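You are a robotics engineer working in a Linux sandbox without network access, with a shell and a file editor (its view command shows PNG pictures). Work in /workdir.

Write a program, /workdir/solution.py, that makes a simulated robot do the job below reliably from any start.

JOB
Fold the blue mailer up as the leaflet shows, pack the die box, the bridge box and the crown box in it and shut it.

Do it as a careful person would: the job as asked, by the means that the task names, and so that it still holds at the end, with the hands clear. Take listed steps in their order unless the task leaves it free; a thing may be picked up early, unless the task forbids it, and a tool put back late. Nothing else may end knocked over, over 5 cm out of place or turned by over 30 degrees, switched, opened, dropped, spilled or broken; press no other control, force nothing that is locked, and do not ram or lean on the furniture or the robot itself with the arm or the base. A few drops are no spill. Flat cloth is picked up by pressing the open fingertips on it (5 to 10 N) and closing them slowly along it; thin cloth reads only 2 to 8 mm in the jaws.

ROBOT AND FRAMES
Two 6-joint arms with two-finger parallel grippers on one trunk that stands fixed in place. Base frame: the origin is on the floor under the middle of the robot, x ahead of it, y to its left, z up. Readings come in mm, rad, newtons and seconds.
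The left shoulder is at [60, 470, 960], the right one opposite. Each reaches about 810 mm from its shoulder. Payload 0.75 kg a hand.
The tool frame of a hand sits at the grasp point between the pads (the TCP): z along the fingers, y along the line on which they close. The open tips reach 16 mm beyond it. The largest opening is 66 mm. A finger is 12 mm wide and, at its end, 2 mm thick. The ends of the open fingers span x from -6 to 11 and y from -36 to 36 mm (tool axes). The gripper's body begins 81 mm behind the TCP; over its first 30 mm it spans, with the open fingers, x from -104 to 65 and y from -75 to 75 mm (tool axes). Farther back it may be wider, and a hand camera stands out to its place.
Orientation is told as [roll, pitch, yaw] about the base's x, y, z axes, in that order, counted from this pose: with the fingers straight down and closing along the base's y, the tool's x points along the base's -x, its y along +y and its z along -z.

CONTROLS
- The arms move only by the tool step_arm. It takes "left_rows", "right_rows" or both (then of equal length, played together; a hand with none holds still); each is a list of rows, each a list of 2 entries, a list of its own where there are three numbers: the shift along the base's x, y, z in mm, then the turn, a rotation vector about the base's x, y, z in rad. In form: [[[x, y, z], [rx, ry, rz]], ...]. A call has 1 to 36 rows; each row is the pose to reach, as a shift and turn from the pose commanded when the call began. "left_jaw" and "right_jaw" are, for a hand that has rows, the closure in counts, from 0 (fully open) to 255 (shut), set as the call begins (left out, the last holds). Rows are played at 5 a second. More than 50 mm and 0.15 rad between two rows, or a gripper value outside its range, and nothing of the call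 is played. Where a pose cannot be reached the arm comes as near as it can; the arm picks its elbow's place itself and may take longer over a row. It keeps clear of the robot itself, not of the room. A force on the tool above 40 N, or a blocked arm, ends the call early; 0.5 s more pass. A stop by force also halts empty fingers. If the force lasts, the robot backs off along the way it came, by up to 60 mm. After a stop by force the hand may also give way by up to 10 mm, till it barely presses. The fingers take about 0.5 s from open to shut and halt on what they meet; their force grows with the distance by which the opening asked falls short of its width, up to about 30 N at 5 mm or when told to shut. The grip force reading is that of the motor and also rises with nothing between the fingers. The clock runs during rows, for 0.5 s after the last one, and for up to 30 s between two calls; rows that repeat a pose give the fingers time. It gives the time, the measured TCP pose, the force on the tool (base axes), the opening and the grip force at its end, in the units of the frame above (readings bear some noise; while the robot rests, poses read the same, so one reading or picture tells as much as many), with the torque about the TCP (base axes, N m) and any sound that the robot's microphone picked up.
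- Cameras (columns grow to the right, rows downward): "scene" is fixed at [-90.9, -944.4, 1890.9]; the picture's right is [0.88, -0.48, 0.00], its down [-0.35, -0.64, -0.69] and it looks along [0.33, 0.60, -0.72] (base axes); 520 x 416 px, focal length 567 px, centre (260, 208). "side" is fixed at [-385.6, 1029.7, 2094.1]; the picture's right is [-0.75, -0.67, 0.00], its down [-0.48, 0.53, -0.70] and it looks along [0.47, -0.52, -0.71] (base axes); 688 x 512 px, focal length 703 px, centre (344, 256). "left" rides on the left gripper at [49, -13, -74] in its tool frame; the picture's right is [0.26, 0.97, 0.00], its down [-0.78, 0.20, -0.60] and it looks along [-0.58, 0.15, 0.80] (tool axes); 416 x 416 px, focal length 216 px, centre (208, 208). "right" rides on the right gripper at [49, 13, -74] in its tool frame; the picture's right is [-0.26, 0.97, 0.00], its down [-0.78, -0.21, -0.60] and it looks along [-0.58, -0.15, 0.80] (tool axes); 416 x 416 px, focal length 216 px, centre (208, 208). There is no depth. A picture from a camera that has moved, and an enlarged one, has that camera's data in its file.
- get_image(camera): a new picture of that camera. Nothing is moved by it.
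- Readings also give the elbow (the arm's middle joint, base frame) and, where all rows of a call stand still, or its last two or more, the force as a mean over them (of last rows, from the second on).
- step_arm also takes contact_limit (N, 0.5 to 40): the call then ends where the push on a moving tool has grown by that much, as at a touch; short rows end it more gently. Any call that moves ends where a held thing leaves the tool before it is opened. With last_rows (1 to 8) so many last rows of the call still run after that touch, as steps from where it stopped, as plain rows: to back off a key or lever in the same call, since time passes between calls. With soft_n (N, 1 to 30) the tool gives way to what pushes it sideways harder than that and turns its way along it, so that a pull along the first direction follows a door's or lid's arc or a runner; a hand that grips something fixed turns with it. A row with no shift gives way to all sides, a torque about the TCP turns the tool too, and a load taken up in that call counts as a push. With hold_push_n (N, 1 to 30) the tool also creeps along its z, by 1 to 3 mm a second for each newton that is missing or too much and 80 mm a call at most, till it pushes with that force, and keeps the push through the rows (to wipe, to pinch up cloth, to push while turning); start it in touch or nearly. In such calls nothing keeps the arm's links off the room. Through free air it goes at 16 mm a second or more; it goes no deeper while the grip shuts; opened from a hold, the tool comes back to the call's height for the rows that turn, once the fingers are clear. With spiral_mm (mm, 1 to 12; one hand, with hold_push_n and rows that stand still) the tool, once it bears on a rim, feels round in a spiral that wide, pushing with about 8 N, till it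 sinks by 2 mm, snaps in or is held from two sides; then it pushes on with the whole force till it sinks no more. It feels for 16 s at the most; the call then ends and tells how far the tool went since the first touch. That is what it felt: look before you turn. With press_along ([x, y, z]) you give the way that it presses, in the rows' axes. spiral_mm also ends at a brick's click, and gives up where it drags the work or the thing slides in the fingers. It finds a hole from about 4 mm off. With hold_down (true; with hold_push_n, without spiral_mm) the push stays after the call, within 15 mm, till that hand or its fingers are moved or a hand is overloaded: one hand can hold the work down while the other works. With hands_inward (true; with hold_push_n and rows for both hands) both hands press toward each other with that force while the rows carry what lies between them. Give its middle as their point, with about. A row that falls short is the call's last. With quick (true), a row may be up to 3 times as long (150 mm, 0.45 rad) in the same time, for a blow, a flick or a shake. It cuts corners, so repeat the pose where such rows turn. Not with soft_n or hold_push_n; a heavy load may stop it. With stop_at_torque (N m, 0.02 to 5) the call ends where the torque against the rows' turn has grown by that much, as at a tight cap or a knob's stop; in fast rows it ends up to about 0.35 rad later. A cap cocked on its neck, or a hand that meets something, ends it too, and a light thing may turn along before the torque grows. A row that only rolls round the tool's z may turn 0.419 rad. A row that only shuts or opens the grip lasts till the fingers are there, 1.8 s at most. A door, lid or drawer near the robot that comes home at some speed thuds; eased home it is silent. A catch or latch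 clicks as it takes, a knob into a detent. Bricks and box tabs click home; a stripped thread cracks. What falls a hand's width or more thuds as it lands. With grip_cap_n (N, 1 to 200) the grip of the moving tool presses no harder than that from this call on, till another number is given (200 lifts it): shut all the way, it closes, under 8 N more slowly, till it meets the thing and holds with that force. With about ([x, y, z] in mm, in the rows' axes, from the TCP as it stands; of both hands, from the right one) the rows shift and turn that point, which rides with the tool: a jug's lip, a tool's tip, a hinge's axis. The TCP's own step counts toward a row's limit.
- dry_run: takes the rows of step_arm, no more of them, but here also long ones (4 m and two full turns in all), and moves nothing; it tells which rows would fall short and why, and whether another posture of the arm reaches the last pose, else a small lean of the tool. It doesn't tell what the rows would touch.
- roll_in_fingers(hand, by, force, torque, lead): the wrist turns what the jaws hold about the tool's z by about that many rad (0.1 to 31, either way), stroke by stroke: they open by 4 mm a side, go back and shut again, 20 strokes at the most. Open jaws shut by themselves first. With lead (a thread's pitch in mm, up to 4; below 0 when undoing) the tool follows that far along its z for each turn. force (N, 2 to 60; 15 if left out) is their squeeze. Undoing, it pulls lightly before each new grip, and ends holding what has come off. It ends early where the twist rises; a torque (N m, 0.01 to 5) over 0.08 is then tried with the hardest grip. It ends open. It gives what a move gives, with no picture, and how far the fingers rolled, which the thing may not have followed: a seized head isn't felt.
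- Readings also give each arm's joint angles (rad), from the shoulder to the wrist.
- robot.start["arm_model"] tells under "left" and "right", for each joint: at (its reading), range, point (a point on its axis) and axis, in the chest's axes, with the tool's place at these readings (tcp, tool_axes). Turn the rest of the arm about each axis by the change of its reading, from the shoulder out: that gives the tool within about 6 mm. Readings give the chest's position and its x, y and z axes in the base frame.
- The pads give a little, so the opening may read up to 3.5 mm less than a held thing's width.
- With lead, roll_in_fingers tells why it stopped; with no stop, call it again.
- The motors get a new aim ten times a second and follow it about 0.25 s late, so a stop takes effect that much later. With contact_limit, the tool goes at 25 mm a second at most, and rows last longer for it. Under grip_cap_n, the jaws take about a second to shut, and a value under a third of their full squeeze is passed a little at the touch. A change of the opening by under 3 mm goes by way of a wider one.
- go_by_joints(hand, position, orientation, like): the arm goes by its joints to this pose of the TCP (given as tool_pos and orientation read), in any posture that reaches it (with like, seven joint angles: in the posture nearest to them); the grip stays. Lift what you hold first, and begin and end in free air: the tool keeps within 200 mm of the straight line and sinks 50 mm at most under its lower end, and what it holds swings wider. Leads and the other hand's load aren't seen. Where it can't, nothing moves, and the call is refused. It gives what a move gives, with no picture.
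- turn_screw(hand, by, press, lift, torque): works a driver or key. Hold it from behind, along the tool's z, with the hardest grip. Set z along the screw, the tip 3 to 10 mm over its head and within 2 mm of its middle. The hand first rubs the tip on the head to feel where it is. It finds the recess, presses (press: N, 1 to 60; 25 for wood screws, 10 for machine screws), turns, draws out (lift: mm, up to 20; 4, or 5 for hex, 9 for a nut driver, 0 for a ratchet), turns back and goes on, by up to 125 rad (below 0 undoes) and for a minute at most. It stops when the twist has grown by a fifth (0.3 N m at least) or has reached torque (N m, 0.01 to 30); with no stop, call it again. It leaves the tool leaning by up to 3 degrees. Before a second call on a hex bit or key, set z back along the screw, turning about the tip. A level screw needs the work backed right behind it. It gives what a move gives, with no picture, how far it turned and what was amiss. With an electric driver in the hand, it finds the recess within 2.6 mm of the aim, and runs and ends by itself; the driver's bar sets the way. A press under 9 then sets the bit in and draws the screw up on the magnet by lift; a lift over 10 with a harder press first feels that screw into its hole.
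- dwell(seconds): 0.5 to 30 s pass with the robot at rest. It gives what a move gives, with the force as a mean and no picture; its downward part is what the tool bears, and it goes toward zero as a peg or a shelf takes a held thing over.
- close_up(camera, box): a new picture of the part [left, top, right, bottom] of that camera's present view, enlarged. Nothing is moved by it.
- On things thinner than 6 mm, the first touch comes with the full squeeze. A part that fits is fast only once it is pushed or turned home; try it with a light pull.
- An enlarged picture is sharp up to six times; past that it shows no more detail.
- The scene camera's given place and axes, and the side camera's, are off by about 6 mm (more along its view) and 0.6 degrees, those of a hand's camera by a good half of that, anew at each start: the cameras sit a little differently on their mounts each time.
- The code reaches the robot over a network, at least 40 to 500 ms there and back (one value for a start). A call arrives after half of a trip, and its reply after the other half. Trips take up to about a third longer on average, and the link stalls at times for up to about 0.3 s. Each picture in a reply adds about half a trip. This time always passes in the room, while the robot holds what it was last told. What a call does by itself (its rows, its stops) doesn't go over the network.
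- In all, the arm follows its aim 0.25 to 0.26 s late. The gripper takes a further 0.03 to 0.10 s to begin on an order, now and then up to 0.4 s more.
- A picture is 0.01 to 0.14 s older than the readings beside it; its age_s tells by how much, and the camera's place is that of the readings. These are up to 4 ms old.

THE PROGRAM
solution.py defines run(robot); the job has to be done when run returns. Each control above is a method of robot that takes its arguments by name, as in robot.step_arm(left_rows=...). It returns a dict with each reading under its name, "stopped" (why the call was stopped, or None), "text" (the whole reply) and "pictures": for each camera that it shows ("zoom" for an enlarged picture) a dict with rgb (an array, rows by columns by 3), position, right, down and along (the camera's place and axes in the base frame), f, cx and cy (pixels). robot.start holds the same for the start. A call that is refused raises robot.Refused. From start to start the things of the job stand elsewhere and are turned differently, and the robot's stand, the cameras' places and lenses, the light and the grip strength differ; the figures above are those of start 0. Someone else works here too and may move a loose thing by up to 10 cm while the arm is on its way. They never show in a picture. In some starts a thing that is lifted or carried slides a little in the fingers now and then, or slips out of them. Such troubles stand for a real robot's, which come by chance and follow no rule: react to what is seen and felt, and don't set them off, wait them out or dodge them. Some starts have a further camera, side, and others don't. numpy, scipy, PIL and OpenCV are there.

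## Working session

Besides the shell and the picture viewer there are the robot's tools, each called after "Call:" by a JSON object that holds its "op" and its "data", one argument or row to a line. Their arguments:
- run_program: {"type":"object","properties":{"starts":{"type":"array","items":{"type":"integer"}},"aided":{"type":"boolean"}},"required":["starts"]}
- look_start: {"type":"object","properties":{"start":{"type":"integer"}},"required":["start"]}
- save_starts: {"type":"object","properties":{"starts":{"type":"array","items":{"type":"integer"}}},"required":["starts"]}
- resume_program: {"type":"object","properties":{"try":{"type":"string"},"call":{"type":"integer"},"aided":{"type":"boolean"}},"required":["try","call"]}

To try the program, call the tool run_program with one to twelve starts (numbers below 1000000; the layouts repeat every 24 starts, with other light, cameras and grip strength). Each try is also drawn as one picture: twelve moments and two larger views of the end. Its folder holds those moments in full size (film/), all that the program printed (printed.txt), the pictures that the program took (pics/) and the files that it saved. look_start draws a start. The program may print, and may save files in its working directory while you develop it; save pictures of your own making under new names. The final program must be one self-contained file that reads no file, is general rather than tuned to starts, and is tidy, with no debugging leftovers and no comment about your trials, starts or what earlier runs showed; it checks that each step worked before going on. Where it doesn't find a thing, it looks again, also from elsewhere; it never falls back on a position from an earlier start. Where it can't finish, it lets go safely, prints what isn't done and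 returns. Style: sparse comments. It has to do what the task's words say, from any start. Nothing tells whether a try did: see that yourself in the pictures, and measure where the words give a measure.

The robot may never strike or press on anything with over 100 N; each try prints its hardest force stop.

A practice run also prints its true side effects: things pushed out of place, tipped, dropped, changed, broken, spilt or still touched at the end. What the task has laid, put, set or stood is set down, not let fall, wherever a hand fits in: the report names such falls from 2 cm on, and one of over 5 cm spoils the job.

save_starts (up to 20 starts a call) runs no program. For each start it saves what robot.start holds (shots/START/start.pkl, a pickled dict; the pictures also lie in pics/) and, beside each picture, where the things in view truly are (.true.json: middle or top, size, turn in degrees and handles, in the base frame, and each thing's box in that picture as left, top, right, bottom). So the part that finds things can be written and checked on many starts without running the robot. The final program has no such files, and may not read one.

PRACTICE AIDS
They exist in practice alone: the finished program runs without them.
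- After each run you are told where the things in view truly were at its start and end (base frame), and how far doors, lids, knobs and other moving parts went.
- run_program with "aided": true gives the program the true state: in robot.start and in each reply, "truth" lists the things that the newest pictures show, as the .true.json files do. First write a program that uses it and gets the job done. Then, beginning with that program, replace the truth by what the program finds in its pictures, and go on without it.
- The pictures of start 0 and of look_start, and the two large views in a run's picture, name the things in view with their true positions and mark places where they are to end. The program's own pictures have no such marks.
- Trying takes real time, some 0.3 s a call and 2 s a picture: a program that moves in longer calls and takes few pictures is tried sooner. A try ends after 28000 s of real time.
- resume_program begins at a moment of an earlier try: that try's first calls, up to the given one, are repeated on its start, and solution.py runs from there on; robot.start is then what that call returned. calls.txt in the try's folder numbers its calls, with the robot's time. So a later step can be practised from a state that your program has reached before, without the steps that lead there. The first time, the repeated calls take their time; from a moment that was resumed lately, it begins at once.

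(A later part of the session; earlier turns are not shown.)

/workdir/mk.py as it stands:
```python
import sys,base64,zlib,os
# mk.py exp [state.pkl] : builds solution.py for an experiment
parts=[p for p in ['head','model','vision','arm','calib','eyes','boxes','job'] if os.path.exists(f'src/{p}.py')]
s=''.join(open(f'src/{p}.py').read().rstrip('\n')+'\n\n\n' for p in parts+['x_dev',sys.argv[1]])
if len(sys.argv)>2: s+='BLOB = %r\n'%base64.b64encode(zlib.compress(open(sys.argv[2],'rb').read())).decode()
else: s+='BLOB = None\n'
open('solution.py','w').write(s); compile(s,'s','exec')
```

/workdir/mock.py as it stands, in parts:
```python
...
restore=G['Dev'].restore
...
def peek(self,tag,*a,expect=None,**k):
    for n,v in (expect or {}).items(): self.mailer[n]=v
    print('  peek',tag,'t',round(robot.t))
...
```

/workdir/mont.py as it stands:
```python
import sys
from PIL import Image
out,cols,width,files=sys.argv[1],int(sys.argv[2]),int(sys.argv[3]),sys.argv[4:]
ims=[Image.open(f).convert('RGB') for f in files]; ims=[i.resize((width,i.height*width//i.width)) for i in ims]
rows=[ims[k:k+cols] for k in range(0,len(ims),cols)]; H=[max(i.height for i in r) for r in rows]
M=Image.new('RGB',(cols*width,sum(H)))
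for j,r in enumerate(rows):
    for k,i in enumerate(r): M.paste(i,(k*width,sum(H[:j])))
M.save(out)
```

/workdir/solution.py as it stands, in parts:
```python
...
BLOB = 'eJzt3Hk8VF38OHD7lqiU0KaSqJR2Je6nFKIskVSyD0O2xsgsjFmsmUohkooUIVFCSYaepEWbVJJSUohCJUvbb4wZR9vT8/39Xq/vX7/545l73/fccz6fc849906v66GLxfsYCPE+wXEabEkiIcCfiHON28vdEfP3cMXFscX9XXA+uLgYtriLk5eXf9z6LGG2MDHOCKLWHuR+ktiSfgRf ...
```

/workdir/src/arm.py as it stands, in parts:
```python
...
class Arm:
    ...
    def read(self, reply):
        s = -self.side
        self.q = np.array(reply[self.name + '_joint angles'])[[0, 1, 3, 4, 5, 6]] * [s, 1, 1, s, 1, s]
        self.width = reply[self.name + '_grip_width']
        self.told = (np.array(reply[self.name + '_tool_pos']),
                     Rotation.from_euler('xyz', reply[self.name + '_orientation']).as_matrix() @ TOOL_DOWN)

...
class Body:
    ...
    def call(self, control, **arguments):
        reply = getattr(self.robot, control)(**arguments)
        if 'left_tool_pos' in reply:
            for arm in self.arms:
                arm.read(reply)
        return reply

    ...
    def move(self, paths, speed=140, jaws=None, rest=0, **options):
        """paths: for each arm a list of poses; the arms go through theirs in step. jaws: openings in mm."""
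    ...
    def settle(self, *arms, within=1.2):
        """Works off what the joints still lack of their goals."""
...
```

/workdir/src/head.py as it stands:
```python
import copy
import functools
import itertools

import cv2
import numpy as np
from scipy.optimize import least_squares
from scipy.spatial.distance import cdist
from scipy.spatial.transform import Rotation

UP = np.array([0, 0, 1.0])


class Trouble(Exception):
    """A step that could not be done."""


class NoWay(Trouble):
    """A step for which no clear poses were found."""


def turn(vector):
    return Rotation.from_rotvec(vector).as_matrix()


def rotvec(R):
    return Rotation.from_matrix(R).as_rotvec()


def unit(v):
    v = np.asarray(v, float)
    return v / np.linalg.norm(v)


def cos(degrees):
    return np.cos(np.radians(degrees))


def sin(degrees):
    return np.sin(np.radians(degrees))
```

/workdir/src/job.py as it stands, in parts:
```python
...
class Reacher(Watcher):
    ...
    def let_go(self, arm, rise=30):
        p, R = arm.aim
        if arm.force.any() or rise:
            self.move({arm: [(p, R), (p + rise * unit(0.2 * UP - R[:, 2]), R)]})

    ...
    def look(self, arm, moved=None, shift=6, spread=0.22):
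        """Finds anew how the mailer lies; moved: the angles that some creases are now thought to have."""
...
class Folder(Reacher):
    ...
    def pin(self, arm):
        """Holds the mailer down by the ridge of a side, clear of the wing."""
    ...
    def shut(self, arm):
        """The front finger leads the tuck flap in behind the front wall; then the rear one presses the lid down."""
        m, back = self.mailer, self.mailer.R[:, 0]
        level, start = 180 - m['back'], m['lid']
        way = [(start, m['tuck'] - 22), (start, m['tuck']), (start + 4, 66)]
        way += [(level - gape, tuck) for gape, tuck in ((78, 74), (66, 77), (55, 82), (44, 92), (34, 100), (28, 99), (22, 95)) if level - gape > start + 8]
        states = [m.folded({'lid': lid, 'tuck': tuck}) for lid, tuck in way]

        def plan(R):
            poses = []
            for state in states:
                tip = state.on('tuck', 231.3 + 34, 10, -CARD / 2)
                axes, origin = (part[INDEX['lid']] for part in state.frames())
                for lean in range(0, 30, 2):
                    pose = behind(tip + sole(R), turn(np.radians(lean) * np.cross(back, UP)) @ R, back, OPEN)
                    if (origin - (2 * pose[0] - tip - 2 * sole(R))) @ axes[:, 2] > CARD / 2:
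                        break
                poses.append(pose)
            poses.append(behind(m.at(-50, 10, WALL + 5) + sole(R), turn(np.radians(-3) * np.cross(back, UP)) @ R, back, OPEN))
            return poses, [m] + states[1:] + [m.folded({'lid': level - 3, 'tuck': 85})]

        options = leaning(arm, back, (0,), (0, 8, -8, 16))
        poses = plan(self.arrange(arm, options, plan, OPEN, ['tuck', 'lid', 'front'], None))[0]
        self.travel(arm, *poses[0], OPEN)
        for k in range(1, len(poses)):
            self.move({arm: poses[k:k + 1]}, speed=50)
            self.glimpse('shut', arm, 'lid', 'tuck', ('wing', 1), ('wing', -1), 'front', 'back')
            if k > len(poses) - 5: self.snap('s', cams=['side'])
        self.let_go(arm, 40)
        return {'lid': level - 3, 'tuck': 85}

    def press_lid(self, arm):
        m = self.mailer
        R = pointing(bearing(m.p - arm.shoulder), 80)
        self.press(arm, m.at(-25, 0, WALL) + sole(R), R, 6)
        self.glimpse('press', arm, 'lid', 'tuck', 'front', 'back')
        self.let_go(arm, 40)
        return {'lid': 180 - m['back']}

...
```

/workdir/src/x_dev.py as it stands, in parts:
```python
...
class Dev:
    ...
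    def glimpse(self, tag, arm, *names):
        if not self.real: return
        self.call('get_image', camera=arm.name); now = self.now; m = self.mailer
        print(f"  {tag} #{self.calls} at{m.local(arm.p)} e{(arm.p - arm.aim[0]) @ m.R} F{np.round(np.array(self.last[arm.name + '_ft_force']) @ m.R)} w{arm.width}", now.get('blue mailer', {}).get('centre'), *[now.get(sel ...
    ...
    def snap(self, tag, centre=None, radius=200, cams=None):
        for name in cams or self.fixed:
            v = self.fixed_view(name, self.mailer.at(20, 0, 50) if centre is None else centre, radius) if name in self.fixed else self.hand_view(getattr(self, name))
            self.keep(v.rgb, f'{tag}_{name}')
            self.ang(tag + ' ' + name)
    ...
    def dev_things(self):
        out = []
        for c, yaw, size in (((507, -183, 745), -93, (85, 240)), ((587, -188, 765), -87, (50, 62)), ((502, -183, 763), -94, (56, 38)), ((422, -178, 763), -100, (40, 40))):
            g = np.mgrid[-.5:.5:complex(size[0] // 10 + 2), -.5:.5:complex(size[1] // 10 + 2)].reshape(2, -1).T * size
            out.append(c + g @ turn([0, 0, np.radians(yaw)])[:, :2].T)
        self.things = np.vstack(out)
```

Call:
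{"op": "resume_program", "data": {
  "try": "102_start22",
  "call": 426,
  "aided": true
}}

```text
start 22: the program ran to its end; ended at 890 s after 54 calls; force stops 0; side effects: none; picture: runs/103_start22/film.png
truly, at the start (base frame, mm): blue mailer middle [374.0, 163.0, 741.0], turned -80.0 degrees; die box middle [587.0, -188.0, 755.0], turned -87.0 degrees; blue mailer inside top [378.0, 164.0, 743.0], turned -80.0 degrees; bridge box middle [502.0, -183.0, 754.0], turned -94.0 degrees; crown box middle [422.0, -178.0, 754.0], turned -100.0 degrees; blue mailer front wall middle [286.0, 148.0, 741.0], turned to 0.0 degrees (shut 90.0, open 0.0); blue mailer right front ear middle [306.0, 40.0, 741.0], turned to -0.0 degrees (shut 90.0, open 0.0); blue mailer right outer wall middle [395.0, 44.0, 741.0], turned to -0.0 degrees (shut 90.0, open 0.0); blue mailer right wall top middle [401.0, 9.0, 741.0], turned to 0.0 degrees (shut 90.0, open 0.0); blue mailer back wall middle [461.0, 179.0, 741.0], turned to 0.0 degrees (shut 90.0, open 0.0); blue mailer left front ear middle [268.0, 256.0, 741.0], turned to -0.0 degrees (shut 90.0, open 0.0); blue mailer right back ear middle [479.0, 70.0, 741.0], turned to 0.0 degrees (shut 90.0, open 0.0); blue mailer left outer wall middle [353.0, 282.0, 741.0], turned to -0.0 degrees (shut 90.0, open 0.0); blue mailer right inner wall middle [407.0, -26.0, 741.0], turned to 0.0 degrees (shut 90.0, open 0.0); blue mailer left wall top middle [346.0, 318.0, 741.0], turned to 0.0 degrees (shut 90.0, open 0.0); blue mailer left back ear middle [441.0, 287.0, 741.0], turned to 0.0 degrees (shut 90.0, open 0.0)
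truly, at the end (base frame, mm): blue mailer middle [458.0, 152.0, 741.0], turned -118.0 degrees; die box middle [587.0, -188.0, 755.0], turned -87.0 degrees; blue mailer inside top [462.0, 150.0, 743.0], turned -118.0 degrees; bridge box middle [502.0, -183.0, 754.0], turned -94.0 degrees; crown box middle [422.0, -178.0, 754.0], turned -100.0 degrees; blue mailer tuck flap middle [414.0, 175.0, 878.0], turned to 36.3 degrees (shut 90.0, open 0.0); blue mailer right wall top middle [419.0, 76.0, 807.0], turned to 86.9 degrees (shut 90.0, open 0.0); blue mailer right lid wing middle [428.0, 82.0, 823.0], turned to 92.9 degrees (shut 90.0, open 0.0); blue mailer right outer wall middle [417.0, 74.0, 774.0], turned to 89.5 degrees (shut 90.0, open 0.0); blue mailer right inner wall middle [421.0, 80.0, 775.0], turned to 92.4 degrees (shut 90.0, open 0.0); blue mailer right front ear middle [388.0, 93.0, 775.0], turned to 89.4 degrees (shut 90.0, open 0.0); blue mailer lid middle [477.0, 142.0, 841.0], turned to 56.6 degrees (shut 90.0, open 0.0); blue mailer right back ear middle [450.0, 60.0, 775.0], turned to 89.4 degrees (shut 90.0, open 0.0); blue mailer left lid wing middle [499.0, 217.0, 823.0], turned to 92.3 degrees (shut 90.0, open 0.0); blue mailer front wall middle [405.0, 180.0, 773.0], turned to 83.7 degrees (shut 90.0, open 0.0); blue mailer left wall top middle [498.0, 228.0, 807.0], turned to 82.6 degrees (shut 90.0, open 0.0)
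truly, parts that move: blue mailer front wall turns from 90 (shut) to 0 (open) degrees: 0 at the start, 0 to 85.6 on the way, 83.7 at the end; blue mailer right front ear turns from 90 (shut) to 0 (open) degrees: -0 at the start, -0 to 89.5 on the way, 89.4 at the end; blue mailer right outer wall turns from 90 (shut) to 0 (open) degrees: -0 at the start, -0 to 89.5 on the way, 89.5 at the end; blue mailer right wall top turns from 90 (shut) to 0 (open) degrees: 0 at the start, 0 to 87.3 on the way, 86.9 at the end; blue mailer back wall turns from 90 (shut) to 0 (open) degrees: 0 at the start, 0 to 83.8 on the way, 83.8 at the end; blue mailer left front ear turns from 90 (shut) to 0 (open) degrees: -0 at the start, -0 to 89.5 on the way, 89.4 at the end; blue mailer right back ear turns from 90 (shut) to 0 (open) degrees: 0 at the start, 0 to 89.5 on the way, 89.4 at the end; blue mailer left outer wall turns from 90 (shut) to 0 (open) degrees: -0 at the start, -0 to 89.6 on the way, 89.6 at the end
z[0.0, 0.62, -0.79]>[0.0, 0.62, -0.79] x[-1.  0. -0.] other at[-36.6  74.5 181.6] z[0.04, -0.08, -1.0] x[-0.5  0.9 -0.1] gap 113
== state pinned after call 438, t 830
     left z[0.0, -0.14, -0.99]>[-0.05, -0.14, -0.99] x[-0.  -1.   0.1] other at[ -0.  -83.5  66.9] z[0.0, 0.62, -0.79] x[-1.  0. -0.] gap 42
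  shut #441 at[ 90.1  10.  204.1] e[0.2 0.  2.3] F[12. -9.  1.] w66.1 [369.0, 121.0, 744.0] 0.1 46.3 92.6 93.0 83.7 83.7
  shut #443 at[ 75.4  11.5 195.9] e[2.5 1.5 4. ] F[11. -8.  2.] w66.0 [369.0, 121.0, 744.0] 6.2 54.7 92.5 93.0 83.8 83.7
  shut #445 at[ 44.6  12.4 181.7] e[5.2 2.4 5.1] F[11. -6.  3.] w66.0 [369.0, 120.0, 743.0] 19.6 66.5 92.5 93.0 83.8 83.8
  shut #447 at[ 20.7  12.3 165. ] e[2.9 2.3 4.4] F[ 9. -5.  3.] w66.1 [369.0, 120.0, 743.0] 32.0 69.9 92.5 93.0 83.8 83.8
  shut #449 at[  2.7  10.9 145.5] e[0.6 0.9 4.3] F[ 7. -5.  3.] w66.1 [369.0, 120.0, 743.0] 43.4 74.3 92.5 93.0 None 83.8
  shut #451 at[ -9.9   9.6 119.6] e[-3.2 -0.4  2.2] F[0. 1. 6.] w66.1 [369.0, 120.0, 743.0] 56.3 81.4 92.5 93.0 83.8 None
  shut #453 at[-15.6   7.2  98.3] e[-5.5 -2.8  2. ] F[-2. -0.  5.] w66.1 [371.0, 119.0, 742.0] 66.6 82.3 92.5 93.0 83.8 None
   s side [371.0, 119.0, 742.0] -85.0 0 fw=84 llw=92 lwt=83 lid=67 rbe=89 rfe=89 riw=92 rlw=93 row=90 rwt=87 tf=82
  shut #456 at[-18.1   8.   91.4] e[-4.5 -2.   2.7] F[ 4. -7. -1.] w66.1 [371.0, 119.0, 741.0] 71.5 81.0 92.5 93.0 83.8 None
   s side [371.0, 119.0, 741.0] -86.0 0 fw=84 llw=92 lwt=83 lid=72 rbe=89 rfe=89 riw=92 rlw=93 row=90 rwt=87 tf=81
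  shut #459 at[-24.4   7.4  84.6] e[-6.6 -2.5  3.4] F[ 1. -4.  3.] w66.1 [371.0, 119.0, 741.0] 77.2 72.3 92.5 93.0 83.8 None
   s side [371.0, 119.0, 741.0] -86.0 0 fw=84 llw=92 lwt=83 lid=77 rbe=89 rfe=89 riw=92 rlw=93 row=90 rwt=87 tf=72
  shut #462 at[-20.3   5.8  74.2] e[-3.2 -4.2  5.2] F[-8.  5.  7.] w65.5 [372.0, 119.0, 741.0] 89.5 36.7 92.5 93.0 83.8 None
   s side [372.0, 119.0, 741.0] -86.0 0 fw=84 llw=92 lwt=83 lid=90 rbe=89 rfe=89 riw=92 rlw=93 row=90 rwt=87 tf=37
  saw z34 #470 t871 [372.7 122.8] 7.2 e[-43.3 -24.2   0.5] 26.2 0.05 li=72(54) tu=102(45) lt=87(83)
  saw z35 #470 t871 [416.6 144.2] -19.0 e[ 0.6 -2.8  0.5] -0.0 0.68 li=55 tu=46 lt=87(83)
  press #474 at[-24.8  -0.5  69.5] e[ 0.2 -0.5  3.6] F[-2.  2. 12.] w14.1 [445.0, 136.0, 742.0] 93.6 13.9 83.7 None
  saw z36 #480 t888 [421.1 146.6] -16.4 e[-36.9  -5.4   0.5] 11.6 0.04 li=132(57) tu=46(36) lt=87(83)
  saw z37 #480 t888 [458.6 151.1] -28.0 e[ 0.6 -0.9  0.5] -0.0 0.55 li=58 tu=46(36) lt=87(83)
```

```bash
cd /workdir; head -c 900 runs/103_start22/printed.txt; cd runs/103_start22; python ../../mont.py ../../m.png 4 400 z30_s_side.png z31_s_side.png z32_s_side.png z33_s_side.png
```

```text
   !! SHORT 427 {'right hand out of reach, approached as far as the arm can': "row 1 (row 1: the arm can't take that pose from this posture; short by 0.0 mm and 0.052 rad)"} [array([-0.6,  0.9, -0.5]), array([1. , 1.3, 2.1])] t: 812.7|left_tool_pos: [323.9, 194.8, 939.2]|left_orientation: [0.005, -0.073, -1.064]|left_ft_force: [-3.7, 5.6, -1.5]|left_mean force: [-4.1, 6.02, -1.25]|left_ft_torque: [-0.06, -0.03, -0.05]|left_grip_width: 66.1|left_grasp_force: 0.0|left_joint angles: [0.799, 0.101, 0.0, 1.861, 0.016, 1.11, -
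  saw z29 #432 t816 [369.1 118.9] 5.2 e[ 0.1 -2.1  0.5] -0.8 0.56 lt=87(83)
     right z[0.0, 0.62, -0.79]>[0.0, 0.62, -0.79] x[-1.  0. -0.] other at[-36.6  74.5 181.6] z[0.04, -0.08, -1.0] x[-0.5  0.9 -0.1] gap 113
== state pinned after call 438, t 830
     left z[0.0, -0.14, -0.99]>[-0.05, -0.14, -0.99] x[-0.  -1.   0.1] other at[ -0.  -83.5  66.9] z[0.0, 0.62, -0.79] 
```

View /workdir/m.png

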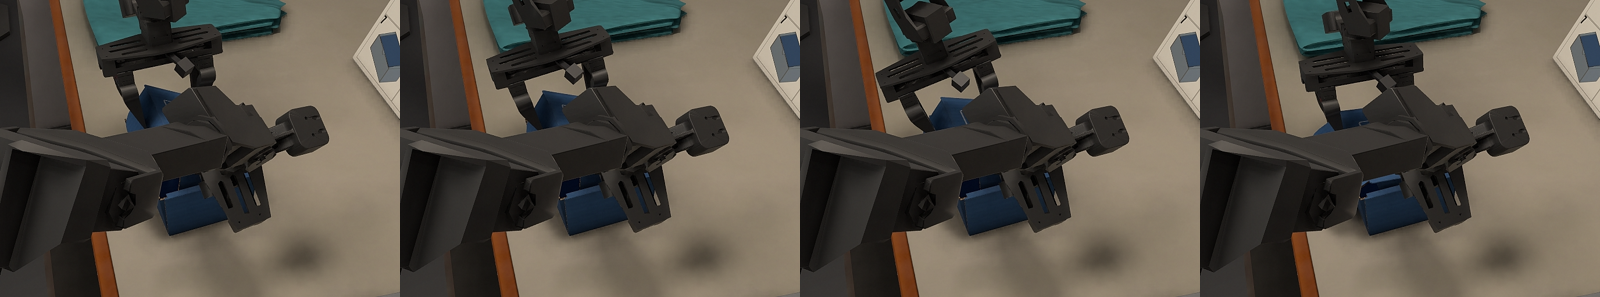

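```bash
cd /workdir; python - <<'E'
s=open('src/job.py').read()
s=s.replace("((78, 74), (66, 77), (55, 82), (44, 92), (34, 100), (28, 99), (22, 95))","((78, 74), (66, 77), (55, 83), (45, 93), (38, 102), (29, 101), (22, 97))")
s=s.replace("231.3 + 34, 10,","231.3 + 43, 10,")
s=s.replace('''        for k in range(1, len(poses)):
            self.move({arm: poses[k:k + 1]}, speed=50)
            self.glimpse('shut', arm, 'lid', 'tuck', ('wing', 1), ('wing', -1), 'front', 'back')
            if k > len(poses) - 5: self.snap('s', cams=['side'])
        self.let_go(arm, 40)
''','''        push = 3 * back - 1.5 * UP
        self.move({arm: poses[1:-5] + [(*pose, push) for pose in poses[-5:-3]]}, speed=50)
        self.glimpse('entry', arm, 'lid', 'tuck')
        self.settle(arm, within=1.5)
        self.glimpse('settled', arm, 'lid', 'tuck')
        for pose in poses[-3:-1]:
            self.move({arm: [(*pose, push)]}, speed=30)
            self.glimpse('in', arm, 'lid', 'tuck')
        self.move({arm: [(*poses[-1], -4 * UP)]}, speed=30)
        self.glimpse('down', arm, 'lid', 'tuck')
        p, R = poses[-1]
        self.move({arm: [(p + 10 * UP, R), (p + 150 * UP - 50 * back, R)]}, speed=100)
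        self.glimpse('free', arm, 'lid', 'tuck')
''')
open('src/job.py','w').write(s)
E
cat > src/e45.py <<'E'
class X(Dev, Job): pass
def run(robot):
    b = X.__new__(X).restore(robot, BLOB); L, R = b.arms
    b.T = {}; b.dev_things(); b.probing = 1
    if not b.real: b.peek = b.snap = lambda *a, **k: 0
    moved = b.shut(L); b.let_go(R); b.look(L, moved, spread=.45)
    if b.mailer['lid'] > 78: b.look(L, b.press_lid(L)); b.call('dwell', seconds=15); b.peek('end', keep=True)
E
python mk.py e45 runs/103_start22/state_pinned.pkl; python mock.py 2>&1 | tail -1
```

```text
TypeError: look() got an unexpected keyword argument 'spread'
```

Call:
{"op": "resume_program", "data": {
  "try": "103_start22",
  "call": 438,
  "aided": true
}}

```text
start 22: the program ran to its end; ended at 903 s after 36 calls; force stops 0; side effects: none; picture: runs/104_start22/film.png
truly, at the start (base frame, mm): blue mailer middle [374.0, 163.0, 741.0], turned -80.0 degrees; die box middle [587.0, -188.0, 755.0], turned -87.0 degrees; blue mailer inside top [378.0, 164.0, 743.0], turned -80.0 degrees; bridge box middle [502.0, -183.0, 754.0], turned -94.0 degrees; crown box middle [422.0, -178.0, 754.0], turned -100.0 degrees; blue mailer front wall middle [286.0, 148.0, 741.0], turned to 0.0 degrees (shut 90.0, open 0.0); blue mailer right front ear middle [306.0, 40.0, 741.0], turned to -0.0 degrees (shut 90.0, open 0.0); blue mailer right outer wall middle [395.0, 44.0, 741.0], turned to -0.0 degrees (shut 90.0, open 0.0); blue mailer right wall top middle [401.0, 9.0, 741.0], turned to 0.0 degrees (shut 90.0, open 0.0); blue mailer back wall middle [461.0, 179.0, 741.0], turned to 0.0 degrees (shut 90.0, open 0.0); blue mailer left front ear middle [268.0, 256.0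, 741.0], turned to -0.0 degrees (shut 90.0, open 0.0); blue mailer right back ear middle [479.0, 70.0, 741.0], turned to 0.0 degrees (shut 90.0, open 0.0); blue mailer left outer wall middle [353.0, 282.0, 741.0], turned to -0.0 degrees (shut 90.0, open 0.0); blue mailer right inner wall middle [407.0, -26.0, 741.0], turned to 0.0 degrees (shut 90.0, open 0.0); blue mailer left wall top middle [346.0, 318.0, 741.0], turned to 0.0 degrees (shut 90.0, open 0.0); blue mailer left back ear middle [441.0, 287.0, 741.0], turned to 0.0 degrees (shut 90.0, open 0.0)
truly, at the end (base frame, mm): blue mailer middle [368.0, 124.0, 741.0], turned -86.0 degrees; die box middle [587.0, -188.0, 755.0], turned -87.0 degrees; blue mailer inside top [372.0, 124.0, 743.0], turned -86.0 degrees; bridge box middle [502.0, -183.0, 754.0], turned -94.0 degrees; crown box middle [422.0, -178.0, 754.0], turned -100.0 degrees; blue mailer right wall top middle [375.0, 39.0, 807.0], turned to 87.0 degrees (shut 90.0, open 0.0); blue mailer right lid wing middle [383.0, 49.0, 780.0], turned to 93.0 degrees (shut 90.0, open 0.0); blue mailer right outer wall middle [375.0, 35.0, 774.0], turned to 89.5 degrees (shut 90.0, open 0.0); blue mailer right inner wall middle [374.0, 42.0, 775.0], turned to 92.4 degrees (shut 90.0, open 0.0); blue mailer right back ear middle [410.0, 41.0, 775.0], turned to 89.4 degrees (shut 90.0, open 0.0); blue mailer right front ear middle [340.0, 36.0, 775.0], turned to 89.4 degrees (shut 90.0, open 0.0); blue mailer left wall top middle [362.0, 209.0, 807.0], turned to 82.6 degrees (shut 90.0, open 0.0); blue mailer lid middle [377.0, 124.0, 804.0], turned to 98.6 degrees (shut 90.0, open 0.0); blue mailer left lid wing middle [372.0, 200.0, 780.0], turned to 92.5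 degrees (shut 90.0, open 0.0); blue mailer left inner wall middle [362.0, 205.0, 775.0], turned to 96.7 degrees (shut 90.0, open 0.0); blue mailer left outer wall middle [362.0, 212.0, 774.0], turned to 89.6 degrees (shut 90.0, open 0.0)
truly, parts that move: blue mailer front wall turns from 90 (shut) to 0 (open) degrees: 0 at the start, 0 to 83.8 on the way, 83.8 at the end; blue mailer right front ear turns from 90 (shut) to 0 (open) degrees: -0 at the start, -0 to 89.5 on the way, 89.4 at the end; blue mailer right outer wall turns from 90 (shut) to 0 (open) degrees: -0 at the start, -0 to 89.5 on the way, 89.5 at the end; blue mailer right wall top turns from 90 (shut) to 0 (open) degrees: 0 at the start, 0 to 87.1 on the way, 87 at the end; blue mailer back wall turns from 90 (shut) to 0 (open) degrees: 0 at the start, 0 to 83.8 on the way, 83.8 at the end; blue mailer left front ear turns from 90 (shut) to 0 (open) degrees: -0 at the start, -0 to 89.4 on the way, 89.4 at the end; blue mailer right back ear turns from 90 (shut) to 0 (open) degrees: 0 at the start, 0 to 89.5 on the way, 89.4 at the end; blue mailer left outer wall turns from 90 (shut) to 0 (open) degrees: -0 at the start, -0 to 89.6 on the way, 89.6 at the end
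     left z[0.0, -0.14, -0.99]>[-0.05, -0.14, -0.99] x[-0.  -1.   0.1] other at[ -0.  -83.5  66.9] z[0.0, 0.62, -0.79] x[-1.  0. -0.] gap 42
  entry #441 at[-2.3 14.6 99.6] e[8.4 4.6 2.3] F[-1. -2.  5.] w66.1 [370.0, 120.0, 741.0] 57.8 109.8
  settled #445 at[-10.1  12.1  95.3] e[ 0.6  2.1 -2. ] F[-1.  2. -3.] w66.1 [370.0, 120.0, 742.0] 59.3 101.0
  in #447 at[-12.9   9.9  87.2] e[ 2.7 -0.1  1.1] F[ 3. -9. -0.] w66.1 [370.0, 120.0, 741.0] 66.2 102.8
  in #449 at[-15.8  11.6  78.8] e[4.9 1.6 1.1] F[ 2. -4.  2.] w66.1 [371.0, 120.0, 741.0] 70.4 102.8
  down #451 at[-18.6  10.9  67.4] e[-1.6  0.9 -1.6] F[-7.  6.  4.] w66.0 [371.0, 120.0, 741.0] 96.7 81.6
  free #453 at[-67.5   9.8 219.2] e[-0.4 -0.2  0.3] F[ 0.  1. -5.] w66.1 [371.0, 120.0, 742.0] 96.7 81.6
  saw z30 #459 t867 [370.6 121.4] 4.2 e[0.6 0.4 0.5] 0.2 0.52 li=94(97) tu=72? lt=87(83) li=92(97)
  press #463 at[-27.2   2.   63.4] e[-2.2  2.  -2.4] F[ 3. -1.  6.] w13.6 [369.0, 123.0, 741.0] 98.6 80.0 83.8 None
  saw z31 #469 t882 [369.1 123. ] 4.0 e[ 1.1 -1.   0.5] -0.0 0.50 lt=88(83) li=92(97)
   end [368.0, 124.0, 741.0] -86.0 0 liw=97 llw=92 low=90 lwt=83 lid=99 rbe=89 rfe=89 riw=92 rlw=93 row=90 rwt=87
```

```bash
cd /workdir
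python mont.py m.png 1 1200 runs/104_start22/z31_look.png; cat mock.py | sed -n 1,90p
```

```text
# kinematic mock: python mock.py  -> runs solution.py with a perfect robot; reports limits, keep-outs, hand clearances
import numpy as np, pickle, sys, os, io, contextlib
src=open('solution.py').read(); G={'__name__':'sol'}; exec(compile(src,'solution.py','exec'),G)
from scipy.spatial.transform import Rotation
turn=G['turn']; TD=G['TOOL_DOWN']
def hand_points(w):
    P=[]
    for s in (1,-1):
        for z in (0,10,20,35,50,68):
            for x in (-1,0,1):
                for y in (w/2+.1*z, w/2+2.2+.43*z): P.append((x*(5+.345*z),s*y,-z))
    for y in np.linspace(-78,78,7):
        for x in (-22,22):
            for z in (97,127): P.append((x,y,-z))
    for y in (-20,20):
        for z in (82,110): P.append((62,y,-z))
        for z in (116,161):
            for x in (-58,-108): P.append((x,y,-z))
    for z in (160,200,240):
        for x in (-30,30):
            for y in (-30,30): P.append((x,y,-z))
    return np.array(P,float)
class Mock:
    class Refused(Exception): pass
    def __init__(s): s.start=pickle.load(open('shots/22/start.pkl','rb')); s.t=0; s.b=None; s.cmd={}; s.w={'left':66,'right':66}; s.said=set(); s.forced={}
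    def warn(s,k,m):
        key=(k,s.b.calls)
        if key not in s.said: s.said.add(key); print('   MOCK call',s.b.calls+1,m)
    def q(s,arm,pose):
        return arm.joints(pose[0]+pose[1]@G['TIP'],pose[1])+arm.offset
    def check(s):
        pts={}
        for a in s.b.arms:
            q=a.goal if a.force.any() or s.forced.get(a.name) else s.q(a,s.cmd.get(a.name,a.sent)); p,R=a.pose(q); pts[a]=P=p+hand_points(s.w[a.name])@R.T
            if (q<a.LOW-.04).any() or (q>a.HIGH+.04).any(): s.warn('lim'+a.name,f'{a.name} joint limit {q.round(2)}')
            pr,Rr=a.tool(q); Pr=pr+(hand_points(66)+G['TIP'])@Rr.T
            if ((Pr[:,0]<205)&(Pr[:,2]<848)).any(): s.warn('plat'+a.name,f'{a.name} platform {p.round()}')
            n=len(hand_points(0))-(7*4+12+12)
            if P[n:,2].min()<742: s.warn('tab'+a.name,f'{a.name} body on table {P[n:,2].min():.0f}')
            m=s.b.mailer; Rs,ps=m.frames()
            for i,name in enumerate(G['NAMES']):
                l=(P[n:]-ps[i])@Rs[i]
                if ((abs(l[:,2])<5)&G['_inside'](i,l[:,:2],5)).any(): s.warn('hit'+a.name+str(name),f'{a.name} body near {name}')
        d=np.linalg.norm(pts[s.b.left][:,None]-pts[s.b.right],axis=2).min()
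        if d<22: s.warn('hands',f'hands {d:.0f} apart')
    def reply(s):
        r={'stopped':None,'text':'','t':s.t}
        for a in s.b.arms:
            q=s.q(a,s.cmd.get(a.name,a.sent)) if s.raw.get(a.name) else a.goal; k=-a.side; p,R=a.tool(q)
            r.update({a.name+'_joint angles':np.insert(q*[k,1,1,k,1,k],2,0),a.name+'_grip_width':s.w[a.name],a.name+'_tool_pos':p,a.name+'_orientation':Rotation.from_matrix(R@TD).as_euler('xyz'),a.name+'_ft_force':np.zeros(3),a.name+'_ft_torque':np.zeros(3),a.name+'_grasp_force':0})
        return r
    def step_arm(s,**k):
        s.raw={}; base={a.name:a.sent for a in s.b.arms}
        for n in s.w:
            if k.get('grip_cap_n',200)==14 and n+'_jaw' in k and s.w[n]>60: s.w[n]=58.
            elif n+'_jaw' in k: s.w[n]=float(np.interp(k[n+"_jaw"],[0,40,80,160,200,240,255],[66,56,45,25,14,4,1.8]))
        for i in range(max(len(k.get(n+'_rows',[])) for n in s.w)):
            for n in s.w:
                if n+'_rows' in k: d,r=k[n+'_rows'][i]; s.cmd[n]=(base[n][0]+d,turn(r)@base[n][1])
            s.check(); s.t+=.2
        s.forced={a.name:a.force.any() for a in s.b.arms}; s.t+=.8; return s.reply()
    def go_by_joints(s,hand,position,orientation,like):
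        s.cmd[hand]=(np.array(position),Rotation.from_euler('xyz',orientation).as_matrix()@TD); s.raw={hand:1}; s.t+=3; return s.reply()
    def get_image(s,camera): return {}
    def dwell(s,seconds): s.raw={}; s.t+=seconds; return s.reply()
robot=Mock()
restore=G['Dev'].restore
def r2(self,rb,blob):
    restore(self,rb,blob); robot.b=self; robot.w={a.name:a.width for a in self.arms}; return self
G['Dev'].restore=r2
def peek(self,tag,*a,expect=None,**k):
    for n,v in (expect or {}).items(): self.mailer[n]=v
    print('  peek',tag,'t',round(robot.t))
G['Dev'].probing=False; G['Dev'].peek=peek; G['Dev'].store=lambda *a:None; G['Dev'].snap=lambda *a,**k:None
def look(self,arm,moved=None,*a):
    self.mailer=self.mailer.folded(moved or {})
    if arm: self.overlook(arm)
    print('  look t',round(robot.t)); return self.mailer
G['Dev'].look=look
G['run'](robot)
```

View /workdir/m.png

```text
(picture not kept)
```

```bash
cd /workdir; cat t39.py; cat t18.py t19.py; python t39.py; cp m.png layouts.png
```

```text
__name__='x'; exec(open('t18.py').read())
import pickle
from PIL import Image
tiles=[]
for s in range(24):
    st=pickle.load(open(f'shots/{s}/start.pkl','rb')); P=st['pictures']; T=things(s)
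    X,Y=np.mgrid[800:150:-3.,620:-520:-3.]; pts=np.stack([X,Y,0*X+740],-1); acc=np.zeros(X.shape+(3,),np.uint8)
    for c in ('side','scene'):
        if c not in P: continue
        p=P[c]; d=pts-p['position']; z=d@p['along']; u=(p['f']*(d@p['right'])/z+p['cx']).astype('f4'); v=(p['f']*(d@p['down'])/z+p['cy']).astype('f4')
        im=cv2.remap(np.asarray(p['rgb']),u,v,cv2.INTER_LINEAR); better=im.sum(2)>acc.sum(2)*(1 if c=='scene' else 0)+0
        acc[better]=im[better]
    for x in (250,300): cv2.line(acc,(0,(800-x)//3),(12,(800-x)//3),(255,255,0),1)
    cv2.drawMarker(acc,((620-135)//3,(800-370)//3),(255,0,0),0,8); cv2.putText(acc,str(s),(4,16),0,.6,(255,255,0),2)
    tiles.append(acc)
Image.fromarray(np.vstack([np.hstack(tiles[i:i+4]) for i in range(0,24,4)])).save('m.png')
import json,glob,numpy as np
exec(open('src/head.py').read()); exec(open('src/model.py').read())
from scipy.spatial.distance import cdist
def things(s):
    T={}
    for f in glob.glob(f'shots/{s}/pics/*.true.json'):
        d=json.load(open(f)); d=d if isinstance(d,list) else d.get('things',d)
        for t in d: T[t['name']]=t
    return T
if __name__=='__main__':
  T=things(0); print([ (k,{a:b for a,b in t.items() if a not in('name','box')}) for k,t in T.items() if 'mailer' not in k])
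  for s in range(24):
    T=things(s); m=T.get('blue mailer',{})
    print(s,m.get('centre'),m.get('yaw',0)+90,*[(T[k]['centre'][:2],T[k]['yaw']) if k in T else None for k in('crown box','bridge box','die box')])
__name__='x'; exec(open('t18.py').read())
def board(s):
    T=things(s); c=np.array([T[k]['centre'][:2] for k in('crown box','bridge box','die box')]); a=unit(c[2]-c[0]); mid=(c[0]+c[2])/2+a*3
    return np.array([mid+i*a+j*np.array([-a[1],a[0]]) for i in np.linspace(-122,122,25) for j in np.linspace(-43,43,9)])
for s in range(24):
    B=board(s); out=[]
    for x,yaw in((345,-25),(380,-25),(345,-10),(380,-10),(345,10),(380,10),(345,25),(380,25)):
        for y in range(400,-50,-5):
            if cdist(Mailer(x,y,np.radians(yaw)).cloud()[:,:2],B).min()<10: break
        out.append(y+5)
    print(s,*[f'{y:4d}' for y in out])
```

View /workdir/layouts.png

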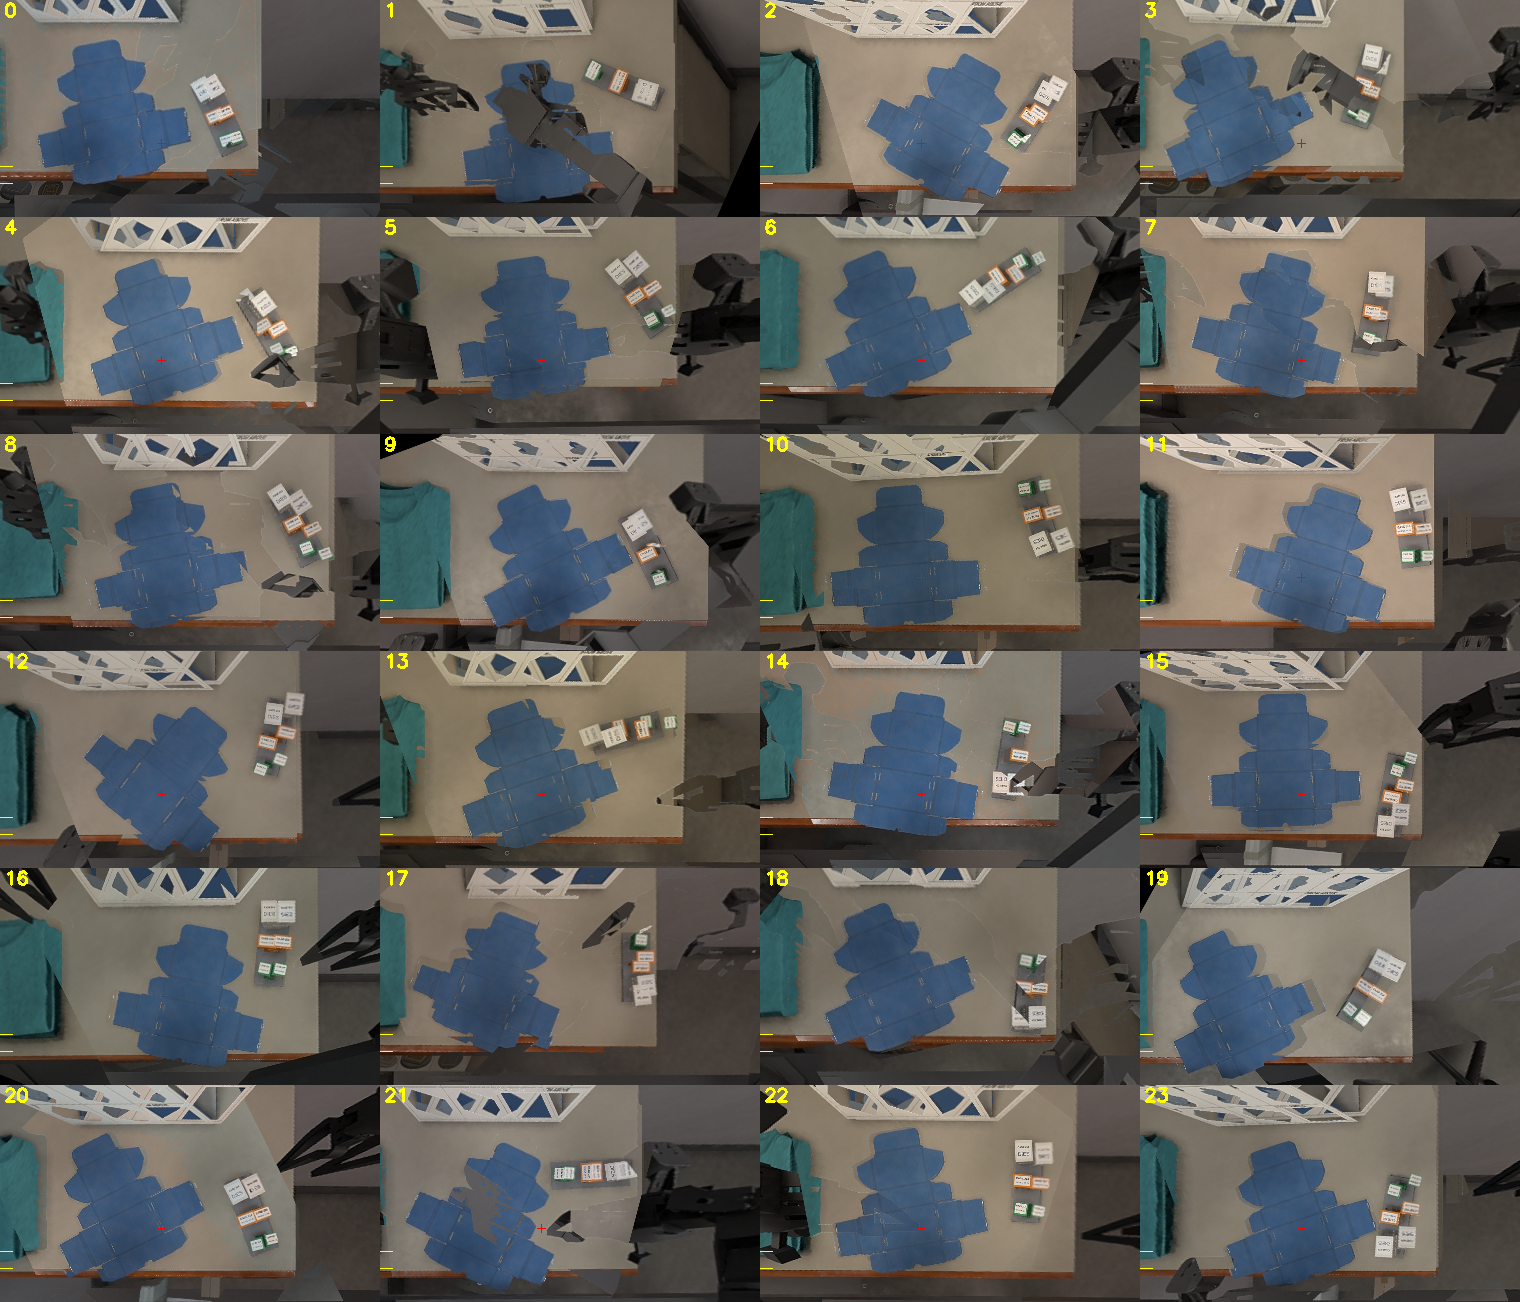

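```bash
cd /workdir; sed -i 's/def look(self,arm,moved=None,\*a):/def look(self,arm,moved=None,*a,**k):/' mock.py; python t18.py | cut -c1-700; cat src/eyes.py
```

```text
[('die box', {'centre': [529.0, -16.0, 755.0], 'size': [50.0, 62.0, 20.0], 'yaw': -60.0, 'tilt': 0, 'foot_top_z': [745.0, 765.0]}), ('bridge box', {'centre': [452.0, -51.0, 754.0], 'size': [56.0, 38.0, 18.0], 'yaw': -66.0, 'tilt': 0, 'foot_top_z': [745.0, 763.0]}), ('crown box', {'centre': [379.0, -84.0, 754.0], 'size': [40.0, 40.0, 18.0], 'yaw': -72.0, 'tilt': 0, 'foot_top_z': [745.0, 763.0]})]
0 [394.0, 269.0, 741.0] 11.0 ([379.0, -84.0], -72.0) ([452.0, -51.0], -66.0) ([529.0, -16.0], -60.0)
1 [328.0, 133.0, 741.0] 8.0 ([573.0, -40.0], 151.0) ([542.0, -114.0], 157.0) ([509.0, -193.0], 163.0)
2 [359.0, 93.0, 741.0] -28.0 ([393.0, -147.0], -130.0) ([460.0, -191.0], -124.0) ([530.0, -238.0], -118.0)
3 [399.0, 325.0, 741.0] 24.0 ([449.0, -31.0], -114.0) ([525.0, -55.0], -108.0) ([606.0, -81.0], -102.0)
4 [378.0, 133.0, 741.0] 19.0 ([390.0, -216.0], -65.0) ([458.0, -174.0], -59.0) ([531.0, -130.0], -53.0)
5 [389.0, 149.0, 741.0] 9.0 ([490.0, -212.0], -62.0) ([556.0, -167.0], -56.0) ([626.0, -119.0], -50.0)
6 [414.0, 211.0, 741.0] 23.0 ([661.0, -169.0], 28.0) ([616.0, -103.0], 34.0) ([568.0, -33.0], 41.0)
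7 [403.0, 244.0, 741.0] -14.0 ([429.0, -64.0], -105.0) ([508.0, -76.0], -99.0) ([592.0, -89.0], -93.0)
8 [359.0, 112.0, 741.0] 11.0 ([440.0, -310.0], -69.0) ([511.0, -273.0], -63.0) ([586.0, -234.0], -56.0)
9 [364.0, 79.0, 741.0] 26.0 ([380.0, -228.0], -70.0) ([452.0, -193.0], -64.0) ([528.0, -155.0], -58.0)
10 [367.0, 187.0, 741.0] 5.0 ([647.0, -185.0], 100.0) ([570.0, -207.0], 106.0) ([488.0, -231.0], 112.0)
11 [357.0, 98.0, 741.0] -18.0 ([437.0, -217.0], -89.0) ([516.0, -207.0], -83.0) ([601.0, -196.0], -76.0)
12 [376.0, 167.0, 741.0] -39.0 ([456.0, -178.0], -110.0) ([534.0, -197.0], -104.0) ([616.0, -217.0], -98.0)
13 [358.0, 154.0, 741.0] 19.0 ([574.0, -197.0], 8.0) ([555.0, -119.0], 14.0) ([534.0, -37.0], 20.0)
14 [378.0, 189.0, 741.0] -9.0 ([557.0, -139.0], 75.0) ([478.0, -128.0], 81.0) ([393.0, -116.0], 88.0)
15 [378.0, 190.0, 741.0] 2.0 ([448.0, -154.0], 73.0) ([370.0, -139.0], 79.0) ([286.0, -123.0], 85.0)
16 [342.0, 73.0, 741.0] -12.0 ([480.0, -174.0], -102.0) ([560.0, -182.0], -96.0) ([645.0, -190.0], -90.0)
17 [410.0, 302.0, 741.0] -21.0 ([604.0, -155.0], 84.0) ([524.0, -156.0], 90.0) ([439.0, -157.0], 96.0)
18 [397.0, 198.0, 741.0] 22.0 ([506.0, -196.0], 78.0) ([426.0, -188.0], 84.0) ([341.0, -181.0], 91.0)
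19 [337.0, 310.0, 741.0] 24.0 ([373.0, 1.0], -129.0) ([440.0, -42.0], -123.0) ([512.0, -88.0], -116.0)
20 [372.0, 223.0, 741.0] 27.0 ([334.0, -169.0], -75.0) ([408.0, -140.0], -69.0) ([488.0, -110.0], -63.0)
21 [340.0, 311.0, 741.0] -25.0 ([528.0, 66.0], 176.0) ([532.0, -14.0], -178.0) ([536.0, -99.0], -171.0)
22 [374.0, 163.0, 741.0] 10.0 ([422.0, -178.0], -100.0) ([502.0, -183.0], -94.0) ([587.0, -188.0], -87.0)
23 [340.0, 135.0, 741.0] 19.0 ([492.0, -165.0], 74.0) ([413.0, -152.0], 80.0) ([330.0, -138.0], 87.0)
# ---------------------------------------------------------------- looking
GAZE = unit([-0.4, 0, 0.92])
EYE = np.array([46.0, 0, -90])


def bearing(vector):
    return np.degrees(np.arctan2(vector[1], vector[0]))


class Watcher(Body):
    """The robot with its cameras and what it knows of the mailer."""

    def __init__(self, robot):
        super().__init__(robot)
        self.fixed = {name: View(picture) for name, picture in robot.start['pictures'].items()
                      if name in ('scene', 'side')}
        self.trusted = set()
        self.mailer = Mailer(380, 200, 0)

    def hand_view(self, arm):
        picture = self.call('get_image', camera=arm.name)['pictures'][arm.name]
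        view = View(picture)
        view.place = arm.camera(picture)
        p, R = arm.tool(arm.q + arm.offset)
        cp, cR = mounted(view.place, arm.mount)
        view.p, view.R = p + R @ cp, R @ cR
        view.cov = np.diag([0.7] * 3 + [0.003] * 3) ** 2
        view.cover(self.left.balls() + self.right.balls())
        return view

    def fixed_view(self, name, centre=None, radius=None):
        """A fixed camera's picture, whole or enlarged round a point."""
        known = self.fixed[name]
        if centre is None:
            view = View(self.call('get_image', camera=name)['pictures'][name])
        else:
            px, c = known.project(centre)
            size = np.array([known.width, known.height])
            half = min(radius * known.f / c[2] / known.height, 0.5) * size
            px = np.clip(px, half, size - half)
            box = [int(k) for k in (*(px - half), *(px + half))]
            view = View(self.call('close_up', camera=name, box=box)['pictures']['zoom'])
        view.p, view.R = known.p.copy(), known.R.copy()
        view.cov = np.diag([1.0] * 3 + [0.0005] * 3) ** 2
        view.cover(self.left.balls() + self.right.balls())
        return view

    def viewpoint(self, arm, R, target, distance):
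        """A pose with these axes from which the hand's camera sees the target, drawn back till it is in reach."""
        p = target - R @ (EYE + GAZE * distance)
        while arm.joints(p, R)[2] < 0.55:
            p = p + 10 * unit(arm.shoulder + [150, 0, -50] - p)
        return p, R

    def park(self, *arms):
        self.move({arm: [self.parking(arm)] for arm in arms})

    def parking(self, arm):
        return np.array([350, 70 + 480 * arm.side, 930.0]), pointing(-70 * arm.side)

    def find_blank(self):
        for arm in self.arms:
            self.jump(arm, *self.parking(arm))
        self.move({arm: [arm.aim] for arm in self.arms}, jaws={arm: OPEN for arm in self.arms})
        for y in (None, 400, 250):
            if y:
                self.move({self.left: [((300, y, 1020), pointing(-40))]})
            for views in ([self.fixed_view(name) for name in self.fixed], [self.hand_view(self.left)]):
                self.mailer, score = locate(self.mailer, views, np.radians(np.arange(-180, 180, 6)))
                if score > 0.45:
                    return
        raise Trouble('the blank was not found')

    def align(self, view, shift, twist):
        """Corrects a poorly known camera by the flat blank; tells whether enough of that was seen."""
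        m = self.mailer
        seen, _ = locate(m, [view], m.yaw + np.radians([-8, -4, 0, 4, 8]))
        if np.linalg.norm(seen.p - m.p) < 130:
            spin = turn([0, 0, m.yaw - seen.yaw])
            view.p, view.R = m.p + spin @ (view.p - seen.p), spin @ view.R
        view.cov = np.diag([shift] * 3 + [twist] * 3) ** 2
        fit(m, [view], unsure(), reaches=(25, 20, 15, 12, 8, 5, 3, 2, 1.5, 1.5))
        return view.found.sum() > max(100, 0.45 * view.expected.sum())

    def calibrate(self):
        """Pictures of the flat blank from several poses tell where hands and cameras truly are."""
        poses = {self.left: [(-70, 90, 0), (-90, 55, -100), (-110, 75, 0), (-30, 70, 60), (0, 90, 0)],
                 self.right: [(70, 90, 0), (70, 58, 100), (90, 75, 20), (60, 60, -80), (40, 85, 0)]}
        for attempt in range(3):
            shots, views = [], {arm: [] for arm in self.arms}
            for k in range(5):
                self.move({arm: [self.viewpoint(arm, pointing(*poses[arm][k]),
                                                self.mailer.p + [40, 90 * arm.side, 0], 250 + 30 * attempt)]
                           for arm in self.arms}, rest=1)
                for arm in self.arms:
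                    view = self.hand_view(arm)
                    views[arm].append(view)
                    if self.align(view, 25, 0.06):
                        shots.append((arm, arm.q, view.place, view))
            fingers = {}
            for arm in self.arms:
                fingers[arm], arm.mount = finger_errors(views[arm], views[arm][0].place)
            misfit = adjust(self.arms, self.mailer, shots, fingers) if shots else []
            good = [shot[0] for shot, error in zip(shots, misfit) if error < 2]
            print('calibration misfit', np.round(misfit, 1))
            if min(good.count(arm) for arm in self.arms) >= 4:
                break
            self.find_blank()
        else:
            raise Trouble('the arms could not be calibrated')

    def calibrate_fixed(self):
        for name, known in self.fixed.items():
            view = self.fixed_view(name, self.mailer.at(70, 0, 0), 270)
            if self.align(view, 20, 0.02):
                known.p, known.R = view.p, view.R
                self.trusted.add(name)
```

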